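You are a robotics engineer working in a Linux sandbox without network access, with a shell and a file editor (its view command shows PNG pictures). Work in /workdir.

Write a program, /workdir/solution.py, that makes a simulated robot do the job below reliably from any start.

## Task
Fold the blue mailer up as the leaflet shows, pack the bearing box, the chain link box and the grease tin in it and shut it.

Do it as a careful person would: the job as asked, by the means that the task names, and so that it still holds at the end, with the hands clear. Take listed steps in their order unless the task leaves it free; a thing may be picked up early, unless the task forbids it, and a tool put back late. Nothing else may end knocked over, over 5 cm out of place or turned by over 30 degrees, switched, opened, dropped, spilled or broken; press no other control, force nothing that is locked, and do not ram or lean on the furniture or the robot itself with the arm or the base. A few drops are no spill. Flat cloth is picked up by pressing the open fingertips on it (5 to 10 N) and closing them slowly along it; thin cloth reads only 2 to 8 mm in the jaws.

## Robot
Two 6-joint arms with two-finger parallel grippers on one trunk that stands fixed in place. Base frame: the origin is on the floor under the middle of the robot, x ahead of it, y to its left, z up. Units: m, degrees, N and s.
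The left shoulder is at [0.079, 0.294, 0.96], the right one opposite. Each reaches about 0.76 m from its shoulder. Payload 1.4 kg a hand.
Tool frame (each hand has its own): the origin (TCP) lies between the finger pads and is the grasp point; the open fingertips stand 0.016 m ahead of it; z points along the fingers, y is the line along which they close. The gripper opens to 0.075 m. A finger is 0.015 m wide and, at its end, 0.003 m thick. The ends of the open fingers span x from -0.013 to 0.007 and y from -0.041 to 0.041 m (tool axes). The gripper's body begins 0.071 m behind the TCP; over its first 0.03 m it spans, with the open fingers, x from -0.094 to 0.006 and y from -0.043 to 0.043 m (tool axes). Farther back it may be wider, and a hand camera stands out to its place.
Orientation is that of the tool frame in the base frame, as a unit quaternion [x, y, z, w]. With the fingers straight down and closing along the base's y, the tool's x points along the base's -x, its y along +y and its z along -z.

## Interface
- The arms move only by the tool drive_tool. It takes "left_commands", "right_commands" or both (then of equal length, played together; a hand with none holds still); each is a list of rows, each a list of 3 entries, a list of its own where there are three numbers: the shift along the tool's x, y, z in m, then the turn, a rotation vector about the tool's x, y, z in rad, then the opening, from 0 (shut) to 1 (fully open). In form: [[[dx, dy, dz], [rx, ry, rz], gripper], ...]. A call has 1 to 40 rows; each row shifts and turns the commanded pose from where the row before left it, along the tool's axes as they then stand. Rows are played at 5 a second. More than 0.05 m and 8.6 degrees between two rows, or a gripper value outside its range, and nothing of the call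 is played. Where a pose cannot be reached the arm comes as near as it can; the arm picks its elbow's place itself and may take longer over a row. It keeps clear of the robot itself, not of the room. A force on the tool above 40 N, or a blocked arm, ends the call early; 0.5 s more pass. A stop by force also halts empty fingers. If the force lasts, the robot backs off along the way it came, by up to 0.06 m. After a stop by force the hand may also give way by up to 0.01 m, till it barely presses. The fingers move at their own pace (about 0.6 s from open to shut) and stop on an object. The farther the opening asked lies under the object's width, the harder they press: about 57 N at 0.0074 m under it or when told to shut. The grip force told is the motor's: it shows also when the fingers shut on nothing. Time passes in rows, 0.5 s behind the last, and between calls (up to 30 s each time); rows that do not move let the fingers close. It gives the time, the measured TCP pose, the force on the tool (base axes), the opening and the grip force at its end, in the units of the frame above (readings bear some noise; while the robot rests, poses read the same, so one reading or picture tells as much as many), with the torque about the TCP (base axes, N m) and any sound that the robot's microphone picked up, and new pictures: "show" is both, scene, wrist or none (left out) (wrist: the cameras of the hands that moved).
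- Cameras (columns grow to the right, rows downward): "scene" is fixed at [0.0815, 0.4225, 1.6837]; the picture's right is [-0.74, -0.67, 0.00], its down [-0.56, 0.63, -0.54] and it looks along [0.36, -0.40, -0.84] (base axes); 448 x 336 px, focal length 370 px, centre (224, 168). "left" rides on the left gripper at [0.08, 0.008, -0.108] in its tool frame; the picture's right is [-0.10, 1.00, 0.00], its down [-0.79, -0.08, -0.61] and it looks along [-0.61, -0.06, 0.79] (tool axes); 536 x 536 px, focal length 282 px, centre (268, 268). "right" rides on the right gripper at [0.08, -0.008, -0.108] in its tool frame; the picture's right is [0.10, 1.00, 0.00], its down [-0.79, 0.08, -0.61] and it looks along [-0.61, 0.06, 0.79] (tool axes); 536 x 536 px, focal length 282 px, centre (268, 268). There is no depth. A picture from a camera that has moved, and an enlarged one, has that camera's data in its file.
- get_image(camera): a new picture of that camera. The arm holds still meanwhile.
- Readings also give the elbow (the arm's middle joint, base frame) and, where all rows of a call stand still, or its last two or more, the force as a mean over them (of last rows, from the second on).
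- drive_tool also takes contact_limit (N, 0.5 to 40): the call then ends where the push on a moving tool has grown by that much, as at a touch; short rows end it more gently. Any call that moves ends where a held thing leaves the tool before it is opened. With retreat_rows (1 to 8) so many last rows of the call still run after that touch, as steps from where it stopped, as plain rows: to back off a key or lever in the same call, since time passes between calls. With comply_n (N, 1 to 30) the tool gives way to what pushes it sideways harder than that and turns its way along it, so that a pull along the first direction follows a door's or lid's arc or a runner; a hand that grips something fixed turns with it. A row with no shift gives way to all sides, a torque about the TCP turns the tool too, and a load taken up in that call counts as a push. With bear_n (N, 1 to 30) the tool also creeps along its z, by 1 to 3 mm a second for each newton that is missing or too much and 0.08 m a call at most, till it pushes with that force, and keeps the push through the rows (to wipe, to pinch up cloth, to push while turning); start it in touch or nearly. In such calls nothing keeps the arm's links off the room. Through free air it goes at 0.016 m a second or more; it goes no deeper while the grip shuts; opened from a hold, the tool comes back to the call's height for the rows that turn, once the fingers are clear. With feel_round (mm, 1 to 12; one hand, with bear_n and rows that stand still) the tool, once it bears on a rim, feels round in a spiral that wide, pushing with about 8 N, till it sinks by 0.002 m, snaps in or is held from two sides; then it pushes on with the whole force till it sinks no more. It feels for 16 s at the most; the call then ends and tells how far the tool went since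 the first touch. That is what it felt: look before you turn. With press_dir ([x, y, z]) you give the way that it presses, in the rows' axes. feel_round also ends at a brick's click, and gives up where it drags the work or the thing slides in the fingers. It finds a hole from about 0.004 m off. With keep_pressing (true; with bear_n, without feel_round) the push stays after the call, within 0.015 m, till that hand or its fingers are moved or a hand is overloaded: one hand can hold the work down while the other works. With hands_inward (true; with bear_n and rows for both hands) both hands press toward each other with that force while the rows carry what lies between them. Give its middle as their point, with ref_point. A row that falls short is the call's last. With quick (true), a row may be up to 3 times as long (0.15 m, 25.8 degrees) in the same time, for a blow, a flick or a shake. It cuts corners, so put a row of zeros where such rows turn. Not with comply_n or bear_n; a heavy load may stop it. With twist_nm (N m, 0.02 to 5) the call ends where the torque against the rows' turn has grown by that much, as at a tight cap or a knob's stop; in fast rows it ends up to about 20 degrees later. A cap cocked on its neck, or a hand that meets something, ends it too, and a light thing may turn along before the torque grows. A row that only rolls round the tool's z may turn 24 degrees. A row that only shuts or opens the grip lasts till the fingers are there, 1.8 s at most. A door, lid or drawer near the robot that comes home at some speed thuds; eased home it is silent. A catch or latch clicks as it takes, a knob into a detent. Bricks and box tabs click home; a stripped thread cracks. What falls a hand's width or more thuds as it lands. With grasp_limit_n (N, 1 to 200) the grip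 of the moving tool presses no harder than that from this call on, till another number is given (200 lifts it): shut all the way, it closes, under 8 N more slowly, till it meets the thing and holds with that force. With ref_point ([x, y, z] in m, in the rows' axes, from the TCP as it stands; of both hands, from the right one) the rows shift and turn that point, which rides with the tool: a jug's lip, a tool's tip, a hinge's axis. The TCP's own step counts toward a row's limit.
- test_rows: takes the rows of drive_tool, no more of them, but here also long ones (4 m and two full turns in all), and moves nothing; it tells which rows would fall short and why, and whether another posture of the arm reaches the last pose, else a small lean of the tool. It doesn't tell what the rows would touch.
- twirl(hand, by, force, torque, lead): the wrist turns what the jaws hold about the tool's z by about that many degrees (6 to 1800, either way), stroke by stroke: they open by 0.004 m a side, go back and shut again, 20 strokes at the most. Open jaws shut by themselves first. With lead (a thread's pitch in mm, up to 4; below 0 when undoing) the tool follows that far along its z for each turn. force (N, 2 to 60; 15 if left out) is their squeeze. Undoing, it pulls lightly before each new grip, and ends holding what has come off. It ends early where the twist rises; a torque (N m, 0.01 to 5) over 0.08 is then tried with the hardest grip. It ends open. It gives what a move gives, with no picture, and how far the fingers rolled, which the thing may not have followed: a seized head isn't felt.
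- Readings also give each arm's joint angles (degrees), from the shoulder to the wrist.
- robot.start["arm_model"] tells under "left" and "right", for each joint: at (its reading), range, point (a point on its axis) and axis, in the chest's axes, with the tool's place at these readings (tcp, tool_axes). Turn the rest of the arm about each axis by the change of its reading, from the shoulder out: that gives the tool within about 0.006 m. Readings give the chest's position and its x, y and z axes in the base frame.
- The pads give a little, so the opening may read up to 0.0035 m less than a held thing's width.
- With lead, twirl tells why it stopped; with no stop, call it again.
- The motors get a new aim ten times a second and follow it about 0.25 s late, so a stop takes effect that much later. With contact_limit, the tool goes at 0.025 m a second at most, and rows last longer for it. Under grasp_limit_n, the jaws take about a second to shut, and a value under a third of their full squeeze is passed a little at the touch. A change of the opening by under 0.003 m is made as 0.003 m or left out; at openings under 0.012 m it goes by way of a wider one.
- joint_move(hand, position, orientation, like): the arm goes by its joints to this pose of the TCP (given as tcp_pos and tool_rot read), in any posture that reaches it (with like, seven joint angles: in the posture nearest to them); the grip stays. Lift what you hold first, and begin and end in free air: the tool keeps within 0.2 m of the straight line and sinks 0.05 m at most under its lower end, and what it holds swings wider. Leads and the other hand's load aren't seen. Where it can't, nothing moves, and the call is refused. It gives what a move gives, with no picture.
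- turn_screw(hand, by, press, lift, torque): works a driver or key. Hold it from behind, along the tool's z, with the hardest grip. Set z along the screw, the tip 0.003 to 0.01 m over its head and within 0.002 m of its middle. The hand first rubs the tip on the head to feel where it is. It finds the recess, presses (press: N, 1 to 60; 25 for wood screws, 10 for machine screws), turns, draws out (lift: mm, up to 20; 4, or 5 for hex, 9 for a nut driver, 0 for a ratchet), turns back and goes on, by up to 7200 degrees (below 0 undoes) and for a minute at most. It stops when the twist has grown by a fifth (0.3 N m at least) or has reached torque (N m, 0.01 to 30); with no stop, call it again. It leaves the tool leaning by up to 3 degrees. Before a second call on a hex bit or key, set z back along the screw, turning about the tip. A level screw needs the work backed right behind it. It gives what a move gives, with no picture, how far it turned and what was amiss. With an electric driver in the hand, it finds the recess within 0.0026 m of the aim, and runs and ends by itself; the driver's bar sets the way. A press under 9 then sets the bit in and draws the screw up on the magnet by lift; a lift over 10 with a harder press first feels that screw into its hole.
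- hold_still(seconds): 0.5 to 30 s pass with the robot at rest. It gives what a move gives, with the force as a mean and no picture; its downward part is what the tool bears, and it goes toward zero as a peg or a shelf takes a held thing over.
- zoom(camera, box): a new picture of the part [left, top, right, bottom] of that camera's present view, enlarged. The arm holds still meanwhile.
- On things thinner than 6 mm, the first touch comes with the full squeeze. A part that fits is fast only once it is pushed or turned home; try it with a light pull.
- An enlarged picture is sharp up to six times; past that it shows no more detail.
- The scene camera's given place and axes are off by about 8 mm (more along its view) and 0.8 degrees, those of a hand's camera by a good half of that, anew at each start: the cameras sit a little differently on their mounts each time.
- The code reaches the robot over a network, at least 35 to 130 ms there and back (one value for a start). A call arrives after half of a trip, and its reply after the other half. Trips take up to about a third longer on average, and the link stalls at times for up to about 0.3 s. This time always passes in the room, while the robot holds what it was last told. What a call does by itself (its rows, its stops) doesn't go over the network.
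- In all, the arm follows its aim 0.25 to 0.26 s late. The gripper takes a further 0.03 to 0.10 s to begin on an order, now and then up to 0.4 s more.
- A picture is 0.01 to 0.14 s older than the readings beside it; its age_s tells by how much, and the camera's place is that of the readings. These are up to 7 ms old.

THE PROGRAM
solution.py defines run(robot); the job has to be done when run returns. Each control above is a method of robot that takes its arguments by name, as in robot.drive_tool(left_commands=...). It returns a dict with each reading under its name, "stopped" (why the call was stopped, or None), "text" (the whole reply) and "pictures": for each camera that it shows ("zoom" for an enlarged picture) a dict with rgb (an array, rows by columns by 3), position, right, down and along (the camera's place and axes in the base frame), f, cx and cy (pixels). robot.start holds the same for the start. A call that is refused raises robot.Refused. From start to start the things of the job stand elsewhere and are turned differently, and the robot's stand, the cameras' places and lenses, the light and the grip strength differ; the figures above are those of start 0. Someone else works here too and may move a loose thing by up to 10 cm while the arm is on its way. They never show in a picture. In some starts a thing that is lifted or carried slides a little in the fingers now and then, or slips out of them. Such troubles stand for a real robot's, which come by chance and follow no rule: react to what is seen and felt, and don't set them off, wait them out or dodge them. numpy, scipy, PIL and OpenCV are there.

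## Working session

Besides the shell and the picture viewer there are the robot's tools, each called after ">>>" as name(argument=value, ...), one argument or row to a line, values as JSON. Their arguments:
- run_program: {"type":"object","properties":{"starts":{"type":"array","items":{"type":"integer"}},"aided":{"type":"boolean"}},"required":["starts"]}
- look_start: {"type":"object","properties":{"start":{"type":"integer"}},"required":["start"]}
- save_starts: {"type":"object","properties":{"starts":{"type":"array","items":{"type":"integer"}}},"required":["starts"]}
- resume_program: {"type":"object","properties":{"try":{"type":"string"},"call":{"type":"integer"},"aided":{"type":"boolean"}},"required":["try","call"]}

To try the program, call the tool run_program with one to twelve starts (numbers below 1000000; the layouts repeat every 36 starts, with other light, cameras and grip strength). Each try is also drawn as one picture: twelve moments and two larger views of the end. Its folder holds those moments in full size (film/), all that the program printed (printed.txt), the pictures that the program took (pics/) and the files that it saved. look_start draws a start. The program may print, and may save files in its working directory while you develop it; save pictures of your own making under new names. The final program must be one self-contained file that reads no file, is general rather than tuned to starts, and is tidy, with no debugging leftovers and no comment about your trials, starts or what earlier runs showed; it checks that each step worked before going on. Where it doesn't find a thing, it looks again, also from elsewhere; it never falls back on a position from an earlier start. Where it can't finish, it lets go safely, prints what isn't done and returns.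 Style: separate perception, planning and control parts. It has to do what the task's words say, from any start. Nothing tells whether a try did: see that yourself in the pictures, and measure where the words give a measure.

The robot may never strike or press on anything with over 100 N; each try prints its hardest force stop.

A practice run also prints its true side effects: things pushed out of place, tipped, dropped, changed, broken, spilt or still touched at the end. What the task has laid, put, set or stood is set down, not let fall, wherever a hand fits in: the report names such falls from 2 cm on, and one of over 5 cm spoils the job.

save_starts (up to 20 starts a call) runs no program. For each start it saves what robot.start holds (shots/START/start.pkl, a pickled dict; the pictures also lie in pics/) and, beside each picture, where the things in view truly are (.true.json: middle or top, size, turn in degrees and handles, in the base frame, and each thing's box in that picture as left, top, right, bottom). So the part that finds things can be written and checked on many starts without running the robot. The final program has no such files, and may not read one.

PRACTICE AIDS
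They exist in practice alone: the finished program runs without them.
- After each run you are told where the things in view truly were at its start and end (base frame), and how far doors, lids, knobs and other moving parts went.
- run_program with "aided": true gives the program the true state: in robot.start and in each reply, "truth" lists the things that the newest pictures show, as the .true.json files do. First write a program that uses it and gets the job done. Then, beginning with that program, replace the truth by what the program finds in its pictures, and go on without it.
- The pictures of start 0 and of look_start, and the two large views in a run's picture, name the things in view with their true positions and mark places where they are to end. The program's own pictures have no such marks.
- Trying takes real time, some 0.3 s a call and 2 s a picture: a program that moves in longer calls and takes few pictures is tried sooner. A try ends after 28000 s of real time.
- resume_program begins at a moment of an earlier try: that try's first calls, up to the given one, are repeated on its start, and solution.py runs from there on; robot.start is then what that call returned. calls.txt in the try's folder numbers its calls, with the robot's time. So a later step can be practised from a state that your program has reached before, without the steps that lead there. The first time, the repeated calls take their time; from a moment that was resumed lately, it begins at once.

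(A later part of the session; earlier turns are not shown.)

```bash
cd /workdir && cat dev/e_strokes.py
```

```text
# =============================================================================
# Planning: what the hands do
# =============================================================================

TIP = np.array([0, 0, 0.016])
SHOULDERS = {"left": np.array([0.06, 0.3, 0.96]), "right": np.array([0.06, -0.3, 0.96])}
PARKED = np.radians([-35, 0, 95, 80, 90, 0])
BENCH_FRONT = 0.352


def bench_place(x, y, yaw):
    return Pose([x, y, BENCH + CARD], turn(EZ, yaw))


# Where the mailer has to stand for the arms to reach each of its parts.
WALL_PLACES = {"back": bench_place(0.375, 0.25, 14), "front": bench_place(0.435, 0.248, -5)}
EAR_PLACES = dict.fromkeys([("back", 1), ("front", 1), ("front", -1)], bench_place(0.368, 0.248, 4)) | {
    ("back", -1): bench_place(0.41, 0.243, -26)}
SIDE_PLACE = bench_place(0.374, 0.236, -3)


def places_around(place):
    changes = [(0, 0, 0), (1, 0, 0), (-1, 0, 0), (0, 1, 0), (0, -1, 0), (0, 0, 1), (0, 0, -1), *product((1, -1), repeat=3)]
    places = [Pose(place.p + [0.015 * x, 0.015 * y, 0], turn(EZ, 7 * yaw) @ place.R) for x, y, yaw in changes]
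    return [pose for pose in places if pose.p[0] > BENCH_FRONT + 0.005]


def at(R, point, tool_point=TIP):
    """The tool pose that has this point of the tool at that place."""
    return Pose(np.asarray(point) - R @ tool_point, R)


def leaning(hand, point, lean, swing=0.0, roll=0.0):
    """Fingers down, rolled, then leant away from the shoulder or, by swing, to a side of that."""
    return turn(EZ, heading(point - SHOULDERS[hand]) + swing) @ turn(EY, -lean) @ turn(EZ, roll) @ DOWN


def any_attitude(hand, point, chance):
    ahead, aside, roll = chance.uniform([-15, -35, -100], [55, 35, 100])
    swing = heading([ahead, aside])
    return leaning(hand, point, np.hypot(ahead, aside), swing, roll - swing)


def leading_corner(R, way=-EZ):
    """The point of the shut fingertips that, going this way, meets a face first."""
    return TIP + np.clip(8 * way @ R, -1, 1) * [0.0055, 0.0028, 0]


def survey_postures(model, hand, blank, count, chance):
    """Postures that look at the flat blank and together tell most about the arm's errors."""
    postures = []
    for _ in range(3000):
        point = blank.p + chance.uniform([-0.15, -0.2, 0.07], [0.12, 0.15, 0.18])
        R = any_attitude(hand, point, chance)
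        camera, sight = Pose(point, R) @ model.mount.p, R @ unit([-0.33, 0, 0.9])
        if sight[2] > -0.65 or camera[2] < 0.86 or camera[0] < 0.24 or point[0] < 0.28 or point[1] < -0.03:
            continue
        if np.linalg.norm(camera + sight * (blank.p[2] - camera[2]) / sight[2] - blank @ [0.03, 0, 0]) > 0.11:
            continue
        q, miss = model.solve(Pose(point, R), model.chain.home, margin=np.radians(8))
        if miss < 1e-4 and min(ROOM.clearance(arm_spheres(model, q, FULL_GAP)).min(), body_clearance(model.chain, q, FULL_GAP)) > 0.025:
            postures.append(q)
            if len(postures) == 50:
                break
    weights = np.diag([2000] * 3 + [300] * 3)
    lessons = [weights @ model.camera_jacobian(q, np.zeros(6)) * ArmModel.SPREAD for q in postures]
    known, chosen = np.eye(30), []
    for _ in range(min(count, len(postures))):
        k = int(np.argmax([np.linalg.slogdet(known + lesson.T @ lesson)[1] for lesson in lessons]))
        known += lessons[k].T @ lessons[k]
        lessons.pop(k)
        chosen.append(postures.pop(k))
    return sorted(chosen, key=lambda q: q[5])


def viewing_posture(model, view, hand, mailer, names, space, chance):
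    """A posture from which this hand's camera tells most about the mailer's place and these creases."""
    target = np.mean([mailer.panels[name] @ PANELS[name].outline.mean(0) for name in [*names, "floor"]], 0)
    options = []
    for _ in range(300):
        R = any_attitude(hand, target, chance)
        camera = target - R @ unit([-0.6, 0, 0.8]) * chance.uniform(0.2, 0.33)
        q = find_posture(model, at(R, camera, model.mount.p))
        if q is None or joint_margin(model, q) < 5:
            continue
        spheres = arm_spheres(model, q, 0.0)
        if space.clearance(spheres) < 0.02:
            continue
        there = view.taken_from(model.camera(q), np.vstack([spheres, space.other]))
        edges = EdgeSet(there, there.pose, mailer)
        rates = pixel_rates(mailer, names, edges.owners, edges.points, edges.slope) * np.r_[0.1, 0.1, [1] * (len(names) + 1)]
        options.append((np.trace(np.linalg.inv(rates.T @ rates + 10 * np.eye(len(names) + 3))), len(options), q))
        if len(options) == 14:
            break
    return min(options)[2] if options else None


def bracing(push, lift):
    return np.r_[-0.8 * push[:2], lift]


def drag_steps(pose, spot, force, start, goal):
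    path = np.array([start.toward(goal, k) @ spot for k in np.linspace(0, 1, 7)])
    return [Step(pose.shifted(b - path[0]), force=force * (0.6 * (b - a) / (np.linalg.norm(b - a) + 2e-4) - EZ))
            for a, b in zip(path, path[1:])]


def floor_spots(side):
    return [(x, y * side) for y in (25, 40, 55) for x in (0, -8)]


def drag_spots(side, mailer):
    """Flat parts of the mailer, in mm, on which the hand of this side may press to slide it."""
    if any(mailer.angles[name] > 10 for name in curled(side, 0, 0)):
        return floor_spots(side)[::-1]
    if mailer.angles["back"] < 20:
        return [(x, y * side) for x, y in ((20, 125), (0, 125), (40, 125), (0, 70))]
    return [(x, y * side) for x, y in ((0, 185), (20, 185), (38, 185), (30, 150))]


def press_stroke(hand, spot, attitude, mailer, force, gap=0.0, push=None, goal=None):
    """The fingertips press on a flat part of the mailer, to bear a push or to drag it to a goal."""
    point = mailer.pose @ spot
    R = leaning(hand, point, *attitude)
    down = at(R, point, leading_corner(R))
    parts = {"approach": [Step(down.shifted(0.05 * EZ), gap=gap), Step(down.shifted(0.008 * EZ))],
             "press": [Step(down, speed=0.02), Step(down, force=-force / 2 * EZ), Step(down, force=-force * EZ)]}
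    if push is not None:
        parts["brace"] = [Step(down, force=bracing(push, -force))]
    if goal is not None:
        parts["drag"] = drag_steps(down, spot, force, mailer.pose, goal)
    parts["approach"][0].fits = goal is None and point[0] > BENCH_FRONT or goal is not None and (goal @ spot)[0] > BENCH_FRONT
    return Stroke(**parts)


def press_designs(hand, spots, gap=0.0, **more):
    """With a gap, both fingertips have to touch, so the hand is not rolled."""
    attitudes = [(lean, swing, 0) for lean in (0, 15, 28, 40, 50) for swing in (0, -25, 25, -50, 50, -80, 80)]
    if not gap:
        attitudes += [(lean, swing, roll) for lean, swing, _ in attitudes if lean for roll in (-45, 45, -90, 90)]
    attitudes.sort(key=lambda a: a[0] + abs(a[1]) / 4 + abs(a[1] + a[2]) / 6)
    return [partial(press_stroke, hand, np.r_[spot, 0] * MM, attitude, gap=gap, **more)
            for spot in spots for attitude in attitudes]


def press_holds(hand, spots):
    """Ways to hold the mailer down by one of these spots: open fingers resist turning better than shut ones."""
    return lambda push: [press_designs(hand, spots, gap, force=14, push=push) for gap in (0.06, 0.0)]


class Swing:
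    """Polar coordinates about a crease, at some distance along it."""

    def __init__(self, mailer, name, along=0.0):
        hinge, self.axis = mailer.crease(name)
        self.up = mailer.panels[PANELS[name].parent].R[:, 2]
        self.out = np.cross(self.up, self.axis)
        self.centre = hinge + along * self.axis

    def radial(self, angle):
        return np.cos(np.radians(angle)) * self.out + np.sin(np.radians(angle)) * self.up

    def point(self, angle, radius, ahead=0.0):
        return self.centre + radius * self.radial(angle) + ahead * self.radial(angle + 90)


def pusher(way, lean, tilt, flip):
    """Orientation of shut fingers that push along a level way with their flat side, and
    their foremost corner. They point ahead by tilt, and sideways, off the robot, by lean."""
    side = np.cross(EZ, way)
    side *= np.sign(side @ [1, 0.3, 0])
    z = unit(side * np.sin(np.radians(lean)) - EZ * np.cos(np.radians(lean)) + way * np.tan(np.radians(tilt)))
    x = np.cross(way, z)
    R = tool_axes(z, x * np.sign(x @ side) * flip)
    return R, np.array([leading_corner(R)[0], 0.003 * np.sign(R[:, 1] @ way), TIP[2]])


def rest_angle(overbend):
    return 0.57 * (overbend - 10)


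def spring_moment(name, angle, rest):
    """What it takes, in N m, to hold a flap at this angle that would rest at that one."""
    length = np.ptp(PANELS[name].outline @ PANELS[name].axis)
    return length * np.clip((angle - rest) / (10 + 0.75 * max(rest, 0)), 0, 1)


def lift_stroke(root, last, along, length, bow, top, pushes, lean, flip, mailer):
    """Takes a flap up off the bench by friction, the fingers pushing on its edge as they rise; once
    it is steep they get behind it, and go on till its slope is top.

    root, last: its first and last crease; bow: by how much it bends beyond the first; pushes: the push at some slopes."""
    hinge = Swing(mailer, root, along)

    def step(slope, beyond, under, force=0.0, down=0.0, **more):
        R, corner = pusher(-hinge.out, lean, np.interp(slope, (20, 55), (-4, 10 + bow / 2)), flip)
        bowed = min(0.55 * slope, bow)
        bends = {last: bowed / 2, root: slope - bowed}
        point = Swing(mailer.bent(bends), last, along).point(bends[last], length + beyond)
        radial = unit(point - hinge.centre)
        return Step(at(R, point - under * (radial if slope > 90 else EZ), corner),
                    force=-force * radial - down * EZ, bends=bends, **more)

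    def pushing(slope):
        under = np.interp(slope, (50, 80), (0.0015, 0.011))
        return step(slope, -0.004, under, np.interp(slope, *zip(*pushes)), speed=0.008 + min(slope, 90) / 1800)

    rest = rest_angle(top - bow)
    back = [step(slope, -0.004, 0.008) for slope in np.linspace(top, rest + bow / 2, 5)[1:]] + [step(rest + bow / 2 - 10, 0.014, 0)]
    return Stroke(
        handled=tuple(carried_by(root)),
        approach=[step(0, 0.005, -0.04, gap=0.0), step(0, 0.005, -0.006)],
        touch=[step(0, 0.005, 0.002, speed=0.015)] + [step(0, 0.005, 0.0025, down=4)] * 3
        + [step(0, -0.004, 0.0025, 9, down=3, speed=0.01)] * 2 + [step(0, -0.004, 0.0025, 7.5, down=1.5)] * 2,
        work=[step(0, -0.004, 0.0015, 7, speed=0.002)]
        + [pushing(slope) for slope in (*range(3, 43, 3), *range(48, top + 1, 7))],
        leave=back + [Step(back[-1].pose.shifted(0.025 * EZ), bends={last: 0, root: rest})])


def ear_lifts(wall):
    ear, along = sided("ear_" + wall, 1), -0.005 if wall == "back" else 0.005
    return [partial(lift_stroke, ear, ear, along, 0.0525, 0, 111, ((40, 6), (75, 0)), 0, flip) for flip in (-1, 1)]


def curled(side, outer, roll):
    """The bends of a side wall whose inner half is rolled over by this angle."""
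    return {sided("outer", side): outer, sided("inner", side): roll / 2}


def side_lifts(side, push):
    """The push soon fades: a hard one would buckle the side at the wall's top instead of its foot."""
    pushes = (9, 6), (27, push), (50, push), (70, 0)
    return [[partial(lift_stroke, *curled(side, 0, 0), 0.0, 0.0608, 20, 104, pushes, lean, flip) for flip in (-1, 1)]
            for lean in (0, 10, 18, 26)]


def ears_of(side):
    return sided("ear_front", side), sided("ear_back", side)


def side_panels(side):
    return tuple(sided(name, side) for name in ("outer", "top", "inner")) + ears_of(side)


def raise_side_stroke(side, tilt, lean, flip, mailer):
    """Shut fingers get under the edge of a side that stands off the bench, and raise it as one flap."""
    outer, inner = curled(side, 0, 0)
    wall, now, rolled = Swing(mailer, outer), mailer.angles[outer], 2 * mailer.angles[inner]
    R, corner = pusher(-wall.out, lean, tilt, flip)

    def edge(bends):
        return Swing(mailer.bent(bends), inner).point(bends[inner], 0.0608, -CARD / 2)

    def step(angle, roll, behind=0.0, force=0.0, down=0.0, **more):
        bends, slope = curled(side, angle, roll), angle + roll
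        depth = np.interp(slope, (55, 90), (min(0.011, height - 0.001), 0.02))
        point = edge(bends) - depth * wall.radial(max(slope, 100 - tilt)) + behind * wall.out
        return Step(at(R, point, corner), force=-force * wall.out - down * EZ, bends=bends, **more)

    height, roll = edge(curled(side, now, rolled))[2] - BENCH, max(rolled, 16)
    down, start, clear = 2 * (height < 0.012), step(now, rolled, 0.013), step(42, rolled, 0.014)
    return Stroke(
        handled=side_panels(side),
        approach=[Step(start.pose.shifted(0.04 * EZ), gap=0.0), Step(start.pose.shifted(0.006 * EZ))],
        touch=[step(now, rolled, 0.013, down=down, speed=0.015)] * 3 + [step(now, rolled, 0, 2.5, speed=0.015)] * 2,
        work=[step(angle, min(roll, rolled + angle - now), force=np.interp(angle, (0, 20, 45), (2.5, 1.5, 1)), speed=0.015 + angle / 2000)
              for angle in np.linspace(now, 84, 16)],
        leave=[step(84 - 42 * k, roll + k * (rolled - roll)) for k in np.linspace(0.2, 1, 5)]
        + [clear, Step(clear.pose.shifted(0.04 * EZ))])


def side_raises(side):
    return [[partial(raise_side_stroke, side, 28, lean, flip) for flip in (-1, 1)] for lean in (0, 10, 18, 26)]


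def roll_stroke(side, along, lean, flip, mailer):
    """Astride the half raised side, one finger backs the outer wall while the other rolls the
    inner one over the ears and down; then the two pinch its tabs home."""
    outer, inner = sided("outer", side), sided("inner", side)
    wall, drawn = Swing(mailer, outer, side * along), {"back": 88.5}

    def astride(angle, roll, radius, tilt, gap, behind=0.0, **more):
        """The outer fingertip is behind the outer wall, at this radius."""
        R, corner = pusher(-wall.out, lean, tilt, flip)
        corner[1] = -np.sign(corner[1]) * gap / 2
        return Step(at(R, wall.point(angle, radius, -CARD / 2 - behind), corner), gap=gap,
                    bends=curled(side, angle, roll) | drawn, **more)

    def sweeping(angle, roll, behind=0.0, force=0.0):
        """The inner fingertip is on the back of the inner wall; the hand opens as the wall turns over."""
        tilt, gap, reach = (np.interp(angle + roll, (60, 120, 150, 180), values)
                            for values in ((30, 30, 36, 44), (20, 30, 46, 46), (38, 28, 28, 28)))
        R, corner = pusher(-wall.out, lean, tilt, flip)
        corner[1] = np.sign(corner[1]) * (gap / 2 + 2) * MM
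        bends = curled(side, angle, roll) | drawn
        point = Swing(mailer.bent(bends), inner, side * along).point(roll / 2, reach * MM, -CARD / 2 - behind)
        return Step(at(R, point, corner), gap=gap * MM, force=force * wall.radial(angle + roll + 90), bends=bends)

    def upright(*rows):
        return [astride(90, max(roll, r), radius * MM, tilt, gap * MM, force=-2 * EZ, speed=0.02)
                for r, radius, tilt, gap in rows]

    now, rolled = mailer.angles[outer], 2 * mailer.angles[inner]
    if rolled > 72:
        roll, tilt = rolled + 10, np.clip(90 - now, 20, 48)
        approach = [astride(now, rolled, radius, tilt, 0.04, 0.006) for radius in (0.09, 0.052)]
        sweep = [astride(now + k * (90 - now), roll, 0.052, tilt + k * (20 - tilt), 0.04, force=-1.5 * wall.out)
                 for k in np.linspace(0, 1, 7)] + upright((0, 44, 12, 40))
    else:
        roll, start, bowed = 90, sweeping(now, rolled, 0.02), max(rolled, 20)
        approach = [Step(start.pose.shifted(0.015 * wall.out + 0.03 * EZ), gap=start.gap, bends=start.bends), start]
        sweep = [sweeping(angle, bowed, force=1.2) for angle in np.linspace(now, 90, 6)]
        sweep += [sweeping(90, r, force=np.interp(r, (20, 42, 90), (1.5, 3.5, 2.5))) for r in np.linspace(bowed, roll, 8)[1:]]
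        sweep += upright((0, 50, 35, 44), (0, 48, 25, 41))
    pinched, ironed = (astride(90, 180, radius, 0, 0.01) for radius in (0.025, 0.01))
    stroke = Stroke(
        handled=side_panels(side), approach=approach, sweep=sweep,
        lower=upright((115, 45, 10, 37), (135, 36, 3, 36), (150, 25, 0, 36)),
        pinch=[pinched] + [Step(pinched.pose, gap=0.0)] * 12,
        ease=[Step(pinched.pose)] * 6,
        iron=[Step(pinched.pose, force=-force * EZ) for force in (4, 8, 12, 15)]
        + [Step(ironed.pose, force=-18 * EZ, speed=0.008)] * 2,
        relax=[Step(ironed.pose, force=-force * EZ) for force in (12, 6, 2)],
        leave=[Step(ironed.pose, gap=gap * MM) for gap in (13, 13, 13, 18, 24, 30, 30)]
        + [Step(ironed.pose.shifted(0.075 * EZ), bends=ironed.bends)])
    stroke.grips = {"pinch": 50, "ease": 14, "iron": 14, "relax": 14}
    return stroke


def side_rolls(side):
    ways = (18, 23), (22, 20), (14, 26), (18, 26), (10, 32), (14, 30), (18, 20), (10, 26), (22, 16), (10, 38)
    return [partial(roll_stroke, side, -ahead * MM, lean, flip) for flip in (-1, 1) for ahead, lean in ways]


def draw_stroke(wall, side, lean, flip, mailer):
    """The jaws take a wall's folded ear lightly and draw it down, which stands the wall upright."""
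    ear, inward = sided("ear_" + wall, side), -side * mailer.pose.R[:, 1]
    spot = np.array([(HALF_DEPTH + 0.021) * (1 if wall == "back" else -1), side * 0.1259, 0])
    path = [(mailer.pose.inverse() @ mailer.bent({wall: angle, ear: 90}).panels[ear] @ spot)[::2] / MM
            for angle in np.linspace(mailer.angles[wall], 93, 4)]

    def step(ahead, height, gap=0, out=-3, tilt=0, down=0, **more):
        """Lengths in mm; out: how far the outer fingertip is off the plane of the folded ears."""
        R, corner = pusher(inward, lean, tilt, flip)
        point = mailer.pose @ (np.array([ahead, side * (89.9 + out), height]) * MM)
        return Step(at(R, point, TIP - np.sign(corner[1]) * gap / 2 * MM * EY), gap=gap * MM, force=-down * EZ, **more)

    (ahead, height), last = path[0], path[-1]
    stroke = Stroke(
        handled=(*ears_of(side), sided("outer", side)),
        approach=[step(ahead, 78, 32, 24, 10), step(ahead, height, 32, 8 + 0.25 * height, 10)],
        grasp=[step(ahead, height, 12, 5)] + [step(ahead, height, out=0)] * 12,
        work=[step(*point, down=down, speed=0.01) for point, down in zip(path, (2, 3, 4, 5))] + [step(*last, down=6)] * 2,
        release=[step(*last, down=3), step(*last)] + [step(*last, 14, 5)] * 5,
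        leave=[step(last[0], 78, 24, 12, bends={wall: 87})])
    stroke.grips = {"grasp": 8, "work": 8, "release": 8}
    return stroke


def ear_draws(wall, side):
    return [[partial(draw_stroke, wall, side, lean, flip) for lean in (27, 31, 23, 35) for flip in (-1, 1)]]


def splayed(wall, angle):
    """The bends of a wall that is pushed to this angle: beyond 137 degrees, the sides force its ears back."""
    return {wall: angle} | {sided("ear_" + wall, side): -2.7 * (angle - 137) for side in (1, -1) if angle > 137}


def sprung_back(wall, top):
    return {name: np.sign(angle) * rest_angle(abs(angle)) for name, angle in splayed(wall, top).items()}


def carry_stroke(wall, slant, flip, path, mailer):
    """Pinches the wall's left ear and turns the wall by it, there and back to where it will rest.

    path: the ear's angle for some angles of the wall, from the lowest to the highest."""
    ear, outward = sided("ear_" + wall, 1), 1 if wall == "back" else -1
    now, ear_now, top = mailer.angles[wall], mailer.angles[ear], path[-1][0]
    spot = np.array([outward * (HALF_DEPTH + 0.034 + slant * 0.00022), 0.128, -CARD / 2])
    grip = Pose(spot, tool_axes(turn(EZ, -outward * slant) @ -EY, flip * outward * EX))

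    def held(angle, ear_angle=None, **more):
        bends = {wall: angle, ear: np.interp(angle, *zip(*path)) if ear_angle is None else ear_angle}
        return Step(mailer.bent(bends).panels[ear] @ grip, bends=bends, **more)

    def bearing(angle):
        return held(angle, force=-np.interp(angle, (100, 140, 158), (2, 4, 12)) * EZ)

    def off(step, distance):
        return step.pose.shifted(distance * mailer.bent(step.bends).panels[ear].R[:, 1])

    lowest = np.clip(path[0][0], now, now + 10)
    rest = np.clip(rest_angle(top), lowest, 88)
    first, start, last = held(lowest), held(now, ear_now), held(rest)
    start.pose.R = first.pose.R
    gap = 0.018 + 0.0007 * (abs(first.bends[ear] - ear_now) + lowest - now)
    angles = np.linspace(lowest, top, 2 + int(top - lowest) // 8)[1:]
    ears = [ear for _, ear in path]
    ear_rest = rest_angle(last.bends[ear]) - 3 if min(ears) < 0 else max(ear_now, rest_angle(max(ears)))
    return Stroke(
        handled=(ear,),
        approach=[Step(off(start, 0.052), gap=gap), Step(off(start, 0.038))],
        grasp=[Step(start.pose), Step(first.pose, gap=0.006, bends=first.bends), Step(first.pose, gap=0.0)],
        work=[bearing(a) for a in (*angles, *[top] * (20 if top > 140 else 0))],
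        back=[bearing(a) for a in angles[-2::-1] if a > rest + 3] + [last],
        release=[Step(last.pose, gap=0.024)] * 3,
        leave=[Step(off(last, 0.015) @ Pose(-0.03 * EZ), bends=sprung_back(wall, top) | {wall: rest, ear: ear_rest})])


def carry_plans(wall, overbend):
    """Groups of ways to turn a wall by its ear, those that take it farthest first, with how far."""
    def group(slants, flip, paths):
        return paths[0][-1][0], [partial(carry_stroke, wall, slant, flip, path) for path in paths for slant in slants]

    if wall == "front":
        return [group((41, 37, 45), 1, [((0, ear), (60, 28), (85, 0), (105, -18), (120, -25)) for ear in (35, 48)])]
    over = (75, 25), (90, 8), (110, -12), (130, -25), (146, -38), (overbend, splayed(wall, overbend)["ear_back_left"])
    return [group((39, 42, 36, 46), 1, [((low, ear), *over) for low in (46, 52) for ear in (32, 38, 26)]),
            group((36, 32, 28), -1, [((30, ear), (60, 65), (top, 60)) for top in (95, 88) for ear in (60, 70, 80)]),
            group((0, -5, -10), -1, [((0, ear), (20, 80), (top, 80)) for top in (62, 55) for ear in (50, 60, 70)])]


def tip_over_stroke(along, overbend, tilt, flip, mailer):
    """Gets behind the edge of the front wall, which stands off the bench, and pushes it over."""
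    swing, now, top = Swing(mailer, "front", along), mailer.angles["front"], 168
    R, corner = pusher(-swing.out, 0, tilt, flip)

    def step(angle, beyond=0.0, pushes=False):
        under_edge = swing.point(min(angle, 90), WALL) + beyond * swing.out - 0.013 * EZ
        point = under_edge if angle < 90 else swing.point(angle, WALL - 0.013, -CARD / 2)
        force = pushes * np.interp(angle, (0, 140, top), (0, 2.5, 17 + 0.7 * (overbend - 158)))
        return Step(at(R, point, corner), force=force * swing.radial(angle + 90), bends=splayed("front", min(angle, overbend)))

    first, clear = step(now, 0.014), step(72, 0.006)
    return Stroke(
        approach=[Step(first.pose.shifted(0.04 * EZ), gap=0.0), first],
        work=[step(a, pushes=True) for a in (*np.linspace(now, 140, 2 + int(140 - now) // 9), *range(144, top, 4), *[top] * 24)],
        leave=[step(a, pushes=a > 150) for a in np.linspace(top, 80, 9)[1:]]
        + [clear, Step(clear.pose.shifted(0.035 * EZ), bends=sprung_back("front", overbend))])


def tip_over_plans(overbend):
    return [[partial(tip_over_stroke, along, overbend, tilt, flip) for tilt in (8, 16) for flip in (1, -1)]
            for along in (-0.03, 0.02)]


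def push_stroke(name, along, radius, top, lever, early, first, last, mailer):
    """Pushes a flap round with the fingertips, and lets it spring back.

    lever: no part of the fingers may touch it nearer to its crease than this;
    early: how much sooner than their tips the fingers may meet it farther out;
    first and last: the tool's orientations at the two ends of the push, in the mailer's frame."""
    swing, now = Swing(mailer, name, along), mailer.angles[name]
    rest = max(now, rest_angle(top))
    extent = (PANELS[name].outline - PANELS[name].hinge) @ PANELS[name].axis - along

    def step(angle, behind=0.0, force=0.0):
        R = mailer.pose.R @ Pose(R=first).toward(Pose(R=last), np.clip((angle - now) / (top - now), 0, 1)).R
        way = swing.radial(angle + 90)
        step = Step(at(R, swing.point(angle, radius, -CARD / 2 - behind), leading_corner(R, way)),
                    force=force * way, bends={name: angle if force or behind > 0.01 else max(angle, rest)})
        centres, radii = step.pose @ HAND_SPHERES[:, :3] - swing.centre, HAND_SPHERES[:, 3]
        out, height = centres @ swing.radial(angle), centres @ swing.axis
        facing = (out > 0) & (out < radius + 0.012) & (height > extent.min() - radii / 2) & (height < extent.max() + radii / 2)
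        ahead = 0.004 if behind else np.interp(angle, (now, now + 60), (early, 0.004))
        allowed = np.where(out < lever, 0.0, ahead) - behind / 2
        step.fits = not np.any(facing & (centres @ way + radii + CARD / 2 > allowed))
        return step

    start, clear = step(now, 0.009 + early), step(rest - 5, 0.008)
    return Stroke(
        handled=(name,),
        approach=[Step(start.pose @ Pose(-0.055 * EZ), gap=0.0), start],
        work=[step(a, force=0.3 + 0.85 * spring_moment(name, a, now) / radius) for a in np.linspace(now, top, 2 + int(top - now) // 12)],
        leave=[step(a) for a in np.linspace(top, rest, 6)[1:]] + [clear, Step(clear.pose @ Pose(-0.06 * EZ))])


ATTITUDES = [turn(EZ, bearing) @ turn(EY, -lean) @ turn(EZ, roll) @ DOWN
             for lean, bearings in ((0, 1), (15, 6), (30, 12), (42, 16), (54, 18))
             for bearing in np.arange(bearings) * 360 / bearings for roll in range(0, 360, 30)]


def steered_designs(design, model, mailer, space_at):
    """Fills in the two orientations of a design: pairs, near to each other, that suit its two ends."""
    firsts, lasts = [], []
    for R in ATTITUDES:
        stroke = design(R, R, mailer)
        work = stroke.parts["work"]
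        for suited, steps in ((firsts, [work[0], *stroke.parts["approach"]]), (lasts, work[-1:])):
            end = Stroke(stroke.handled, end=steps)
            end.rate(model, space_at, 3.0)
            if end.merit > 3.0:
                suited.append((min(end.merit, 16), R, end.postures[0]))
    pairs = sorted(product(firsts, lasts), key=lambda pair: (
        6 * np.abs(pair[0][2] - pair[1][2]).sum() - min(pair[0][0], pair[1][0])))
    return [partial(design, first[1], last[1]) for first, last in pairs[:80]]


def seat_stroke(side, along, lean, tilt, flip, mailer):
    """The shut fingertips press on the top of the rolled side wall, which sends its tabs home."""
    wall = Swing(mailer, sided("outer", side), side * along)
    R, corner = pusher(-wall.out, lean, tilt, flip)
    top = at(R, wall.point(90, 0.0645, 0.004), corner * [1, -tilt / 20, 1])
    return Stroke(
        handled=side_panels(side),
        approach=[Step(top.shifted(0.025 * EZ), gap=0.0), Step(top.shifted(0.008 * EZ))],
        work=[Step(top, speed=0.02)] + [Step(top, force=-force * EZ) for force in (4, 8, 12, 16, 20, 20, 20)],
        leave=[Step(top, force=-10 * EZ), Step(top), Step(top.shifted(0.025 * EZ))])


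def slide_steps(pose, start, goal):
    """The steps of a hand that holds the mailer and slides it from start to goal."""
    return [Step(start.toward(goal, k) @ start.inverse() @ pose, force=-2 * EZ) for k in np.linspace(0, 1, 6)[1:]]


def clasp_stroke(name, along, lean, flip, mailer, force, push=None, goal=None):
    """The jaws take the front wall or a finished side wall, to bear a push or to slide the mailer to a goal."""
    wall = Swing(mailer, name, along)
    R, corner = pusher(-wall.out, lean, 0, flip)
    pose = at(R, wall.point(90, 0.036, 0.0033 * (name != "front")), corner * [1, 0, 1])
    parts = {"approach": [Step(pose.shifted(0.045 * EZ), gap=0.032), Step(pose)],
             "press": [Step(pose, gap=0.0)] * 9 + [Step(pose, force=-force * k * EZ) for k in (0.5, 1)]}
    if push is not None:
        parts["brace"] = [Step(pose, force=bracing(push, -force))]
    if goal is not None:
        parts["slide"] = slide_steps(pose, mailer.pose, goal)
    stroke = Stroke(("front",) if name == "front" else side_panels(int(np.sign(PANELS[name].hinge[1]))), **parts)
    stroke.grips, stroke.clasps = {"press": 12}, True
    return stroke


def side_clasps(side, push=None, **more):
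    return [[partial(clasp_stroke, sided("outer", side), side * along, lean, flip, push=push, **more)
             for along in (-0.01, -0.022) for lean in (26, 34, 18, 42) for flip in (-1, 1)]]


def front_clasps(side, push=None, **more):
    return [[partial(clasp_stroke, "front", side * along, -side * lean, flip, push=push, **more)
             for along in (0.035, 0.05) for lean in (15, 25, 5, 35) for flip in (-1, 1)]]


def seat_designs(side):
    return [partial(seat_stroke, side, along, lean, tilt, flip)
            for tilt in (0, 10, 20) for along in (-0.005, -0.018) for lean in (18, 26, 34) for flip in (-1, 1)]
```

```bash
cd /workdir && cat dev/f_ctl.py dev/e_plan.py
```

```text
# =============================================================================
# Control
# =============================================================================

ROW_TIME = 0.2


class Arm:
    """One arm's state, and the rows that make its soft joints follow a path.

    hold: the stroke by which it holds the mailer; astray: the robot's command may differ from the one kept here."""

    def __init__(self, start, hand):
        self.hand, self.model = hand, ArmModel(start, hand)
        self.chain = self.model.chain
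        self.q = joint_reading(start, hand)
        self.aim, self.command = self.q.copy(), self.q.copy()
        self.way, self.force = np.zeros(6), np.zeros(3)
        self.gap = min(FULL_GAP, start[hand + "_finger_gap"])
        self.trim = np.zeros((2, 6))
        self.hold, self.astray = None, False

    def pose(self):
        return self.model.tool(self.q, self.way)

    def goal(self):
        return self.model.tool(self.aim, self.way)

    def sunk(self):
        """How far the hand is below its goal."""
        return self.goal().p[2] - self.pose().p[2]

    def camera(self):
        return self.model.camera(self.q + self.model.give(self.q, self.force), self.way)

    def spheres(self):
        """The room that the arm takes, both where it is and where it is told to be."""
        return np.vstack([arm_spheres(self.model, q, self.gap) for q in (self.aim, self.command)])

    def lag(self):
        """How far each joint trails its command, for the way it last went."""
        load = np.abs(self.chain.weight_torque(self.aim))
        friction = np.radians([0.33, 0.4, 0.7, 0.5, 0.6, 0.6] + load * [0, 0.09, 0.02, 0.7, 0.7, 0])
        forward = (1 + self.way) / 2
        return self.way * friction + forward * self.trim[1] + (1 - forward) * self.trim[0]

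    def learn_lag(self):
        """Takes most of what the resting arm is short of its aim into the lag."""
        self.trim += (0.5 + 0.25 * np.array([-self.way, self.way])) * np.clip(self.aim - self.q, -0.012, 0.012)

    def row_counts(self, steps, speed):
        counts, pose = [], self.goal()
        for step in steps:
            distance, angle = pose.gap(step.pose)
            pace, pose = (step.speed or speed) * ROW_TIME, step.pose
            counts.append(int(max(1, np.ceil(max(distance / pace, angle / min(7.0, pace * 400)) - 0.02))))
        return counts

    def track(self, steps, speed, counts=None):
        """Joint aims, gaps and forces, one for each row, along straight lines through the steps."""
        out, q, pose, gap, force = [], self.aim, self.goal(), self.gap, self.force
        for step, count in zip(steps, self.row_counts(steps, speed) if counts is None else counts):
            new_gap = gap if step.gap is None else step.gap
            for k in np.arange(1, count + 1) / count:
                q, miss = self.model.solve(pose.toward(step.pose, k), q, self.way, margin=np.radians(1.5))
                if miss > 0.002:
                    raise JobFailed(f"the {self.hand} arm cannot reach {np.round(step.pose.p, 3)}")
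                out.append((q, gap + k * (new_gap - gap), force + k * (step.force - force)))
            pose, gap, force = step.pose, new_gap, step.force
        return out

    def joint_track(self, postures, gap=None):
        out, q = [], self.aim
        for posture in postures:
            travel = self.chain.forward(q)[0].gap(self.chain.forward(posture)[0])[0]
            count = int(max(1, np.ceil(max(np.degrees(np.abs(posture - q)).max() / 7, travel / 0.035))))
            out += [(q + (posture - q) * k / count, self.gap if gap is None else gap, np.zeros(3))
                    for k in range(1, count + 1)]
            q = posture
        return out

    def advance(self, aim, gap, force):
        """The command that brings the joints to this aim against their friction."""
        change = aim - self.aim
        self.way = np.where(np.abs(change) > np.radians(0.04), np.sign(change),
                            np.clip(self.way + change / np.radians(0.04), -1, 1))
        self.aim, self.gap, self.force = aim, gap, force
        self.trim *= np.exp(-np.abs(change).max())
        return self.clamp(aim + self.lag() + self.chain.lead(aim, force))

    def clamp(self, q):
        return np.clip(q, self.chain.limits[:, 0] + 0.004, self.chain.limits[:, 1] - 0.004)

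    def rows_needed(self, start, command):
        distance, angle = self.chain.forward(start)[0].gap(self.chain.forward(command)[0])
        return int(max(1, np.ceil(max(distance / 0.046, angle / 8.2))))

    def rows(self, start, command, gap, count):
        first, last = self.chain.forward(start)[0], self.chain.forward(command)[0]
        poses = [first.toward(last, k / count) for k in range(count + 1)]
        changes = [before.inverse() @ pose for before, pose in zip(poses, poses[1:])]
        return [[change.p.tolist(), log_rot(change.R).tolist(), float(np.clip(gap / FULL_GAP, 0, 1))]
                for change in changes]

    def start_afresh(self, command):
        self.aim, self.command = self.q.copy(), command.copy()
        self.way, self.force, self.hold = np.zeros(6), np.zeros(3), None


class Body:
    """Both arms and the cameras, behind the robot's calls."""

    def __init__(self, robot):
        self.robot, self.reply = robot, robot.start
        self.arms = {hand: Arm(robot.start, hand) for hand in HANDS}
        self.clicks = 0

    def _call(self, control, **arguments):
        try:
            self.reply = getattr(self.robot, control)(**arguments)
        except self.robot.Refused as refusal:
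            raise JobFailed(str(refusal)) from refusal
        self.clicks += str(self.reply.get("heard")).count("click")
        for hand, arm in self.arms.items():
            if hand + "_joint angles" in self.reply:
                arm.q = joint_reading(self.reply, hand)
        return self.reply

    def _play(self, frames, **options):
        """Plays frames, each a joint command and a gap for every moving hand, in as few calls as may be."""
        stops = 0
        while frames:
            rows, ends = {hand: [] for hand in frames[0]}, []
            for frame in frames:
                count = max(self.arms[hand].rows_needed(self.arms[hand].command, frame[hand][0]) for hand in frame)
                if ends and ends[-1] + count > 40:
                    break
                for hand, (command, gap) in frame.items():
                    rows[hand] += self.arms[hand].rows(self.arms[hand].command, command, gap, count)
                    self.arms[hand].command = command
                ends.append(len(rows[hand]))
            reply = self._call("drive_tool", **{hand + "_commands": r for hand, r in rows.items()}, **options)
            if reply["stopped"]:
                stops += 1
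                row, holds = self._after_stop(reply["stopped"], stops)
                frames = [holds | frame for frame in frames[min(len(frames) - 1, np.searchsorted(ends, row)):]]
            elif "out of reach" in reply["text"]:
                raise JobFailed(re.search(r".*out of reach.*", reply["text"])[0])
            else:
                frames = frames[len(ends):]

    def _after_stop(self, reason, count):
        """A stop leaves both arms slack. Work goes on if card has only left the fingers, or if the hand that holds
        the mailer was jolted, once and not by the other arm; this gives the row, and the holding hand's command."""
        holds = {hand: (arm.command, arm.gap) for hand, arm in self.arms.items() if arm.hold}
        for arm in self.arms.values():
            arm.command, arm.astray = arm.q.copy(), True
        where = re.search(r"row (\d+) \((\w+) hand", reason)
        apart = sphere_distances(*(arm_spheres(arm.model, arm.q, arm.gap) for arm in self.arms.values())).min() > 0.015
        if where and (count < 4 and "left the tool" in reason or count < 2 and "force" in reason and where[2] in holds and apart):
            return int(where[1]), holds
        raise JobFailed(reason)

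    def follow(self, tracks, rest=1, **options):
        """Plays the arms' tracks together; the shorter one holds still at its end."""
        count = max(len(track) for track in tracks.values()) + rest
        commands = {hand: [(self.arms[hand].advance(*point), point[1]) for point in track] for hand, track in tracks.items()}
        self._play([{hand: c[min(k, len(c) - 1)] for hand, c in commands.items()} for k in range(count)], **options)

    def move(self, hand, steps, speed=0.04, **options):
        """One hand goes through its steps; if the other holds the work down, it leans against the push."""
        tracks, holder = {hand: self.arms[hand].track(steps, speed)}, self.arms[other(hand)]
        if holder.hold and (any(force[:2].any() for _, _, force in tracks[hand]) or holder.force[:2].any()):
            tracks[holder.hand] = [(holder.aim, holder.gap, bracing(force, holder.force[2]))
                                   for _, _, force in tracks[hand]]
        self.follow(tracks, **options)

    def move_both(self, steps, speed=0.04, **options):
        """Both hands go through their steps, keeping pace with each other."""
        counts = np.max([self.arms[hand].row_counts(steps[hand], speed) for hand in HANDS], 0)
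        self.follow({hand: self.arms[hand].track(steps[hand], speed, counts) for hand in HANDS}, **options)

    def settle(self, hand, within=0.003):
        """Nudges the joints that have stuck well short of their aim or slid past it."""
        arm = self.arms[hand]
        for _ in range(2):
            arm.learn_lag()
            if arm.pose().gap(arm.goal())[0] < within:
                break
            error = arm.aim - arm.q
            arm.way = np.where(error * arm.way > 0, np.sign(error), 0.6 * np.sign(error) * (np.abs(error) > 0.003))
            self.follow({hand: [(arm.aim, arm.gap, arm.force)]}, rest=2)

    def resync(self, hand):
        """Gives a free arm an absolute command, so that later rows start from a known pose."""
        arm, pose = self.arms[hand], pose_reading(self.reply, hand).shifted(0.004 * EZ)
        self._call("joint_move", hand=hand, position=pose.p.tolist(), orientation=self.reply[hand + "_tool_rot"],
                   like=self.reply[hand + "_joint angles"])
        arm.start_afresh(arm.chain.inverse(pose, arm.q)[0])
        arm.astray = False

    def withdraw(self, hand, way, release=True):
        """Shifts the fingers by this much from wherever they are told to be; first they release what they hold."""
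        arm = self.arms[hand]
        if release:
            arm.gap = min(FULL_GAP, self.gap(hand) + 0.02 * (self.gap(hand) > 0.001))
        shift = pose_reading(self.reply, hand).R.T @ way / 12
        arm.hold, arm.astray = None, True
        self._call("drive_tool", **{hand + "_commands": [[(k * shift).tolist(), [0, 0, 0], arm.gap / FULL_GAP]
                                                         for k in [0] * 5 + [1] * 12 + [0] * 2]})

    def gap(self, hand):
        return self.reply[hand + "_finger_gap"]

    def look(self, camera):
        picture = self.robot.get_image(camera=camera)["pictures"][camera]
        blockers = np.vstack([arm_spheres(arm.model, arm.q, arm.gap) for arm in self.arms.values()])
        if camera not in HANDS:
            return View(picture, blockers=blockers)
        return View(picture, self.arms[camera].camera(), blockers, 8 if self.arms[camera].force.any() else 1)


# =============================================================================
# Planning: free space
# =============================================================================

class Step:
    """A true tool pose to pass, with the gap of the fingers (m), the force to exert (N)
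    and the bends that the mailer should then have."""

    def __init__(self, pose, gap=None, force=(0, 0, 0), speed=None, bends=None):
        self.pose, self.gap, self.force = pose, gap, np.array(force, float)
        self.speed, self.bends, self.fits = speed, bends, True

    def moved(self, motion):
        return Step(motion @ self.pose, self.gap, motion.R @ self.force, self.speed, self.bends)


def _hand_spheres():
    """Spheres that fill the shut hand (x, y, z, radius), and how each moves with the gap."""
    spheres = []
    for height, thick, width in ((2, 3, 12), (8, 4, 18), (15, 5, 24), (24, 6.5, 32),
                                 (35, 10, 42), (49, 14, 56), (66, 21, 84)):
        for x in np.linspace(6 - thick / 2, 6 - width + thick / 2, int(np.ceil(width / max(thick, 7)))):
            spheres += [(x, side * thick / 2, 16 - height, thick / 2, side / 2) for side in (1, -1)]
    spheres += [(x, y, -88, 19, 0) for x in (-77, -44, -11) for y in (-28, 0, 28)]
    spheres += [(-44, 0, -122, 34, 0), (-44, 0, -160, 34, 0),
                (88, 0, -116, 20, 0), (55, 0, -128, 10, 0), (20, 0, -138, 12, 0)]
    spheres = np.array(spheres, float)
    return spheres[:, :4] * MM, spheres[:, 4]


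HAND_SPHERES, HAND_SLIDE = _hand_spheres()
FINGER_END = np.count_nonzero(HAND_SPHERES[:, 2] > -0.012)


def arm_spheres(model, q, gap):
    """Spheres round the hand and the arm, from the fingertips to the elbow."""
    return _spheres(model.tool(q), model.chain.forward(q)[1], gap)


def _spheres(tool, joints, gap):
    hand = tool @ (HAND_SPHERES[:, :3] + np.outer(HAND_SLIDE * gap, EY))
    _, shoulder, elbow, wrist, knuckle, _ = joints
    links = [np.r_[knuckle, 0.052], np.r_[(knuckle + wrist) / 2, 0.05], np.r_[(shoulder + elbow) / 2, 0.045]]
    links += [np.r_[wrist + (elbow - wrist) * k, 0.054] for k in (0, 0.25, 0.5, 0.75, 1)]
    return np.vstack([np.c_[hand, HAND_SPHERES[:, 3]], links])


def outside(*excess):
    return np.linalg.norm(np.maximum(excess, 0), axis=0)


def body_clearance(chain, q, gap):
    """How far this command keeps off those that the robot refuses: near its shelf, shoulder or upper arm."""
    tool, joints, _ = chain.forward(q)
    spheres = _spheres(tool, joints, gap)[:len(HAND_SPHERES) + 2]
    centres, radii = spheres[:, :3], np.maximum(spheres[:, 3], 0.02 * (np.arange(len(spheres)) > FINGER_END))
    shelf = outside(centres[:, 0] - 0.16, centres[:, 2] - 0.85)
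    shoulder = outside(np.linalg.norm(centres[:, :2] - joints[0, :2], axis=1), centres[:, 2] - 0.93) - 0.045
    upper = joints[2] - joints[1]
    nearest = joints[1] + np.outer(np.clip((centres - joints[1]) @ upper / (upper @ upper), 0, 1), upper)
    return (np.min([shelf, shoulder, np.linalg.norm(centres - nearest, axis=1) - 0.042], 0) - radii).min() - 0.008


class Room:
    """The bench, the walls, a door frame on the left, and on the right the tray, the leaflet behind it and the rack beside it.

    tray: where the spares were first seen, which tells how far off the leaflet and the rack must be;
    spares: the poses of those that are in the way."""

    def __init__(self, tray=(), spares=None):
        self.clutter, self.leaflet, self.rack, self.things = 0.025, 0.49, -0.58, None
        if len(tray) == len(SPARES):
            self.clutter, self.leaflet = 0.004, max(0.49, max(x for x, _, _ in tray) + 0.055)
            self.rack = min(-0.41, min(y for _, y, _ in tray) - 0.14)
        if spares:
            self.things = cKDTree(np.vstack([pose @ spare.cloud for spare, pose in spares.items()]))

    def clearance(self, spheres):
        x, y, z, radius = spheres.T
        tray = outside(y, z - BENCH - self.clutter)
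        if self.things:
            tray = np.minimum(tray, self.things.query(spheres[:, :3])[0] - 0.004)
        leaflet = outside(y - 0.07, 0.85 * (self.leaflet - x) + 0.52 * (z - BENCH), z - 1.02)
        rack = outside(y - self.rack, 0.36 - x)
        door = outside(x - 0.28, 0.6 - y)
        return np.min([z - BENCH, 0.72 - x, 0.64 - y, y + 0.58, tray, leaflet, rack, door], 0) - radius


ROOM = Room()


def sphere_distances(ours, theirs):
    if len(theirs) == 0:
        return np.full(len(ours), np.inf)
    between = np.linalg.norm(ours[:, None, :3] - theirs[:, :3], axis=2)
    return (between - theirs[:, 3]).min(1) - ours[:, 3]


class Space:
    """What an arm has to keep clear of: the room, card, and the other arm's spheres."""

    ARM_MARGIN = 0.018

    def __init__(self, cloud, other=NO_SPHERES, room=ROOM):
        self.tree, self.other, self.room = cKDTree(cloud), other, room

    def clearance(self, spheres, touching=False):
        """The least distance to anything; when touching, the fingers' ends may meet card and bench."""
        card = self.tree.query(spheres[:, :3], distance_upper_bound=0.1)[0] - CARD / 2 - spheres[:, 3]
        room = self.room.clearance(spheres)
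        if touching:
            card[:FINGER_END] = np.inf
            room[:FINGER_END] = 3 * room[:FINGER_END] + 0.012
        return min(card.min(), room.min(), self.arm_clearance(spheres))

    def arm_clearance(self, spheres):
        return sphere_distances(spheres, self.other).min() - self.ARM_MARGIN


def find_posture(model, pose, near=None):
    """Joint angles for a true tool pose, or None."""
    bearing = np.radians(heading(pose.p - model.chain.points[0])) * np.sign(model.chain.axes[0, 2])
    seeds = [np.r_[bearing, np.radians([35, 90, 55, 90, roll])] for roll in (-60, 60)]
    for seed in seeds if near is None else [near]:
        q, miss = model.solve(pose, seed)
        if miss < 5e-4 and body_clearance(model.chain, q, 0.03) > 0:
            return q
    return None


def posture_for(model, pose):
    q = find_posture(model, pose)
    if q is None:
        raise JobFailed(f"the arm cannot reach {np.round(pose.p, 3)}")
    return q


def joint_margin(model, q):
    """Degrees to the nearest joint limit."""
    return np.degrees(min((q - model.chain.limits[:, 0]).min(), (model.chain.limits[:, 1] - q).min()))


def find_route(model, start, goal, gap, space, load=np.zeros((0, 3)), margin=0.015):
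    """Postures that lead from start to goal through free space; load: points of a held thing, in the tool's frame."""
    def room_at(q):
        held = np.c_[model.tool(q) @ load, np.full(len(load), 0.006)]
        return min(space.clearance(np.vstack([held, arm_spheres(model, q, gap)])), body_clearance(model.chain, q, gap) + 0.005)

    leeway = [(q, min(margin, room_at(q) - 0.002)) for q in (start, goal)]

    def free(a, b):
        for k in np.linspace(0, 1, int(np.degrees(np.abs(b - a).max()) / 2) + 2)[1:]:
            q = a + (b - a) * k
            needed = min(least + 0.06 * np.abs(q - end).max() for end, least in leeway)
            if room_at(q) < min(margin, needed):
                return False
        return True

    def ways_out(q):
        pose, out = model.tool(q), [q]
        for shift in (-0.05 * pose.R[:, 2], 0.06 * EZ, -0.1 * pose.R[:, 2], 0.12 * EZ):
            backed = find_posture(model, pose.shifted(shift), q)
            if backed is not None and free(q, backed):
                out.append(backed)
        return out

    if free(start, goal):
        return [goal]
    exits, entries = ways_out(start), ways_out(goal)
    pairs = [(a, b) for a in exits for b in entries]
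    for a, b in sorted(pairs, key=lambda ab: np.abs(ab[0] - start).sum() + np.abs(ab[1] - goal).sum()):
        if free(a, b):
            return [a, b, goal]
    chance = np.random.default_rng(0)
    low, high = model.chain.limits.T
    for attempt in range(300):
        a, b = pairs[chance.integers(len(pairs))]
        via = a + (b - a) * chance.uniform(0, 1, 6) + chance.normal(0, 0.1 + attempt / 500, 6)
        via = np.clip(via - [0, chance.uniform(0, 0.6), 0, 0, 0, 0], low + 0.1, high - 0.1)
        if room_at(via) > margin and free(a, via) and free(via, b):
            return [a, via, b, goal]
    raise JobFailed("there is no free way for the arm")


class Stroke:
    """Steps for one hand, in named parts, checked for reach and room; it may touch the handled panels."""

    def __init__(self, handled=(), **parts):
        self.handled, self.parts, self.grips, self.clasps, self.design = handled, parts, {}, False, None
        self.postures, self.spheres, self.merit = [], [], -np.inf

    def steps(self):
        return [step for part in self.parts.values() for step in part]

    def rate(self, model, space_at, to_beat=-np.inf):
        """The merit is the least of all margins, in mm of room or degrees of joint range."""
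        q, gap, bends, merit = None, 0.0, {}, np.inf
        for step in self.steps():
            q = find_posture(model, step.pose, q) if step.fits else None
            if q is None:
                return
            gap, bends = gap if step.gap is None else step.gap, step.bends or bends
            spheres = arm_spheres(model, q, gap)
            space = space_at(bends, self.handled)
            room = space.clearance(spheres, touching=True)
            self.postures.append(q)
            self.spheres.append(spheres)
            command = q + model.chain.lead(q, step.force)
            if step.force.any():
                self.spheres.append(arm_spheres(model, command, gap))
                room = min(room, space.arm_clearance(self.spheres[-1]))
            merit = min(merit, room / MM + 6, body_clearance(model.chain, command, gap) / MM,
                        joint_margin(model, q), (np.degrees(q[2]) - 22) / 1.5)
            if merit <= to_beat:
                return
        self.merit = merit

    def push(self):
        """The strongest level force."""
        return max((step.force for step in self.steps()), key=lambda force: np.linalg.norm(force[:2]))

    def swept(self):
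        """Spheres round all the room that the arm takes on its way."""
        spheres = np.vstack(self.spheres)
        return spheres[np.unique(np.round(spheres / 0.004), axis=0, return_index=True)[1]]


def spaces(mailer, others=NO_SPHERES):
    """Gives the Space for any bends of this mailer."""
    space = cache(lambda bends, handled: Space(mailer.bent(dict(bends)).cloud(handled), others))
    return lambda bends, handled: space(tuple(bends.items()), handled)


def spaces_beside(mailer, work):
    """Gives the Space that another hand's stroke, and the card that it moves, leave free."""
    shapes = [mailer.bent(dict(bends)) for bends in {tuple((step.bends or {}).items()) for step in work.steps()}]
    space = cache(lambda handled: Space(np.vstack([shape.cloud(handled) for shape in [mailer, *shapes]]), work.swept()))
    return lambda bends, handled: space(handled)


def drawn_up(design, mailer):
    """A design makes a stroke for a mailer; the stroke keeps its design."""
    stroke = design(mailer)
    stroke.design = design
    return stroke


def choose_stroke(model, mailer, designs, space_at, enough=12.0):
    """Of these ways to do a thing, the first with enough margin, or else the one with the most; None if none works."""
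    best = None
    for design in designs:
        stroke = drawn_up(design, mailer)
        stroke.rate(model, space_at, best.merit if best else 0.0)
        if stroke.merit > (best.merit if best else 0.0):
            best = stroke
            if best.merit >= enough:
                break
    return best


def choose_from_groups(model, mailer, groups, space_at, margin=4.0):
    """The best stroke of the first group that has one with this margin, or else of all; None if none works.

    A group is a list of designs, or a function that makes one."""
    strokes = []
    for group in groups:
        stroke = choose_stroke(model, mailer, group(model, mailer, space_at) if callable(group) else group, space_at)
        if stroke and stroke.merit > margin:
            return stroke
        strokes += [stroke] if stroke else []
    return max(strokes, key=lambda stroke: stroke.merit, default=None)
```

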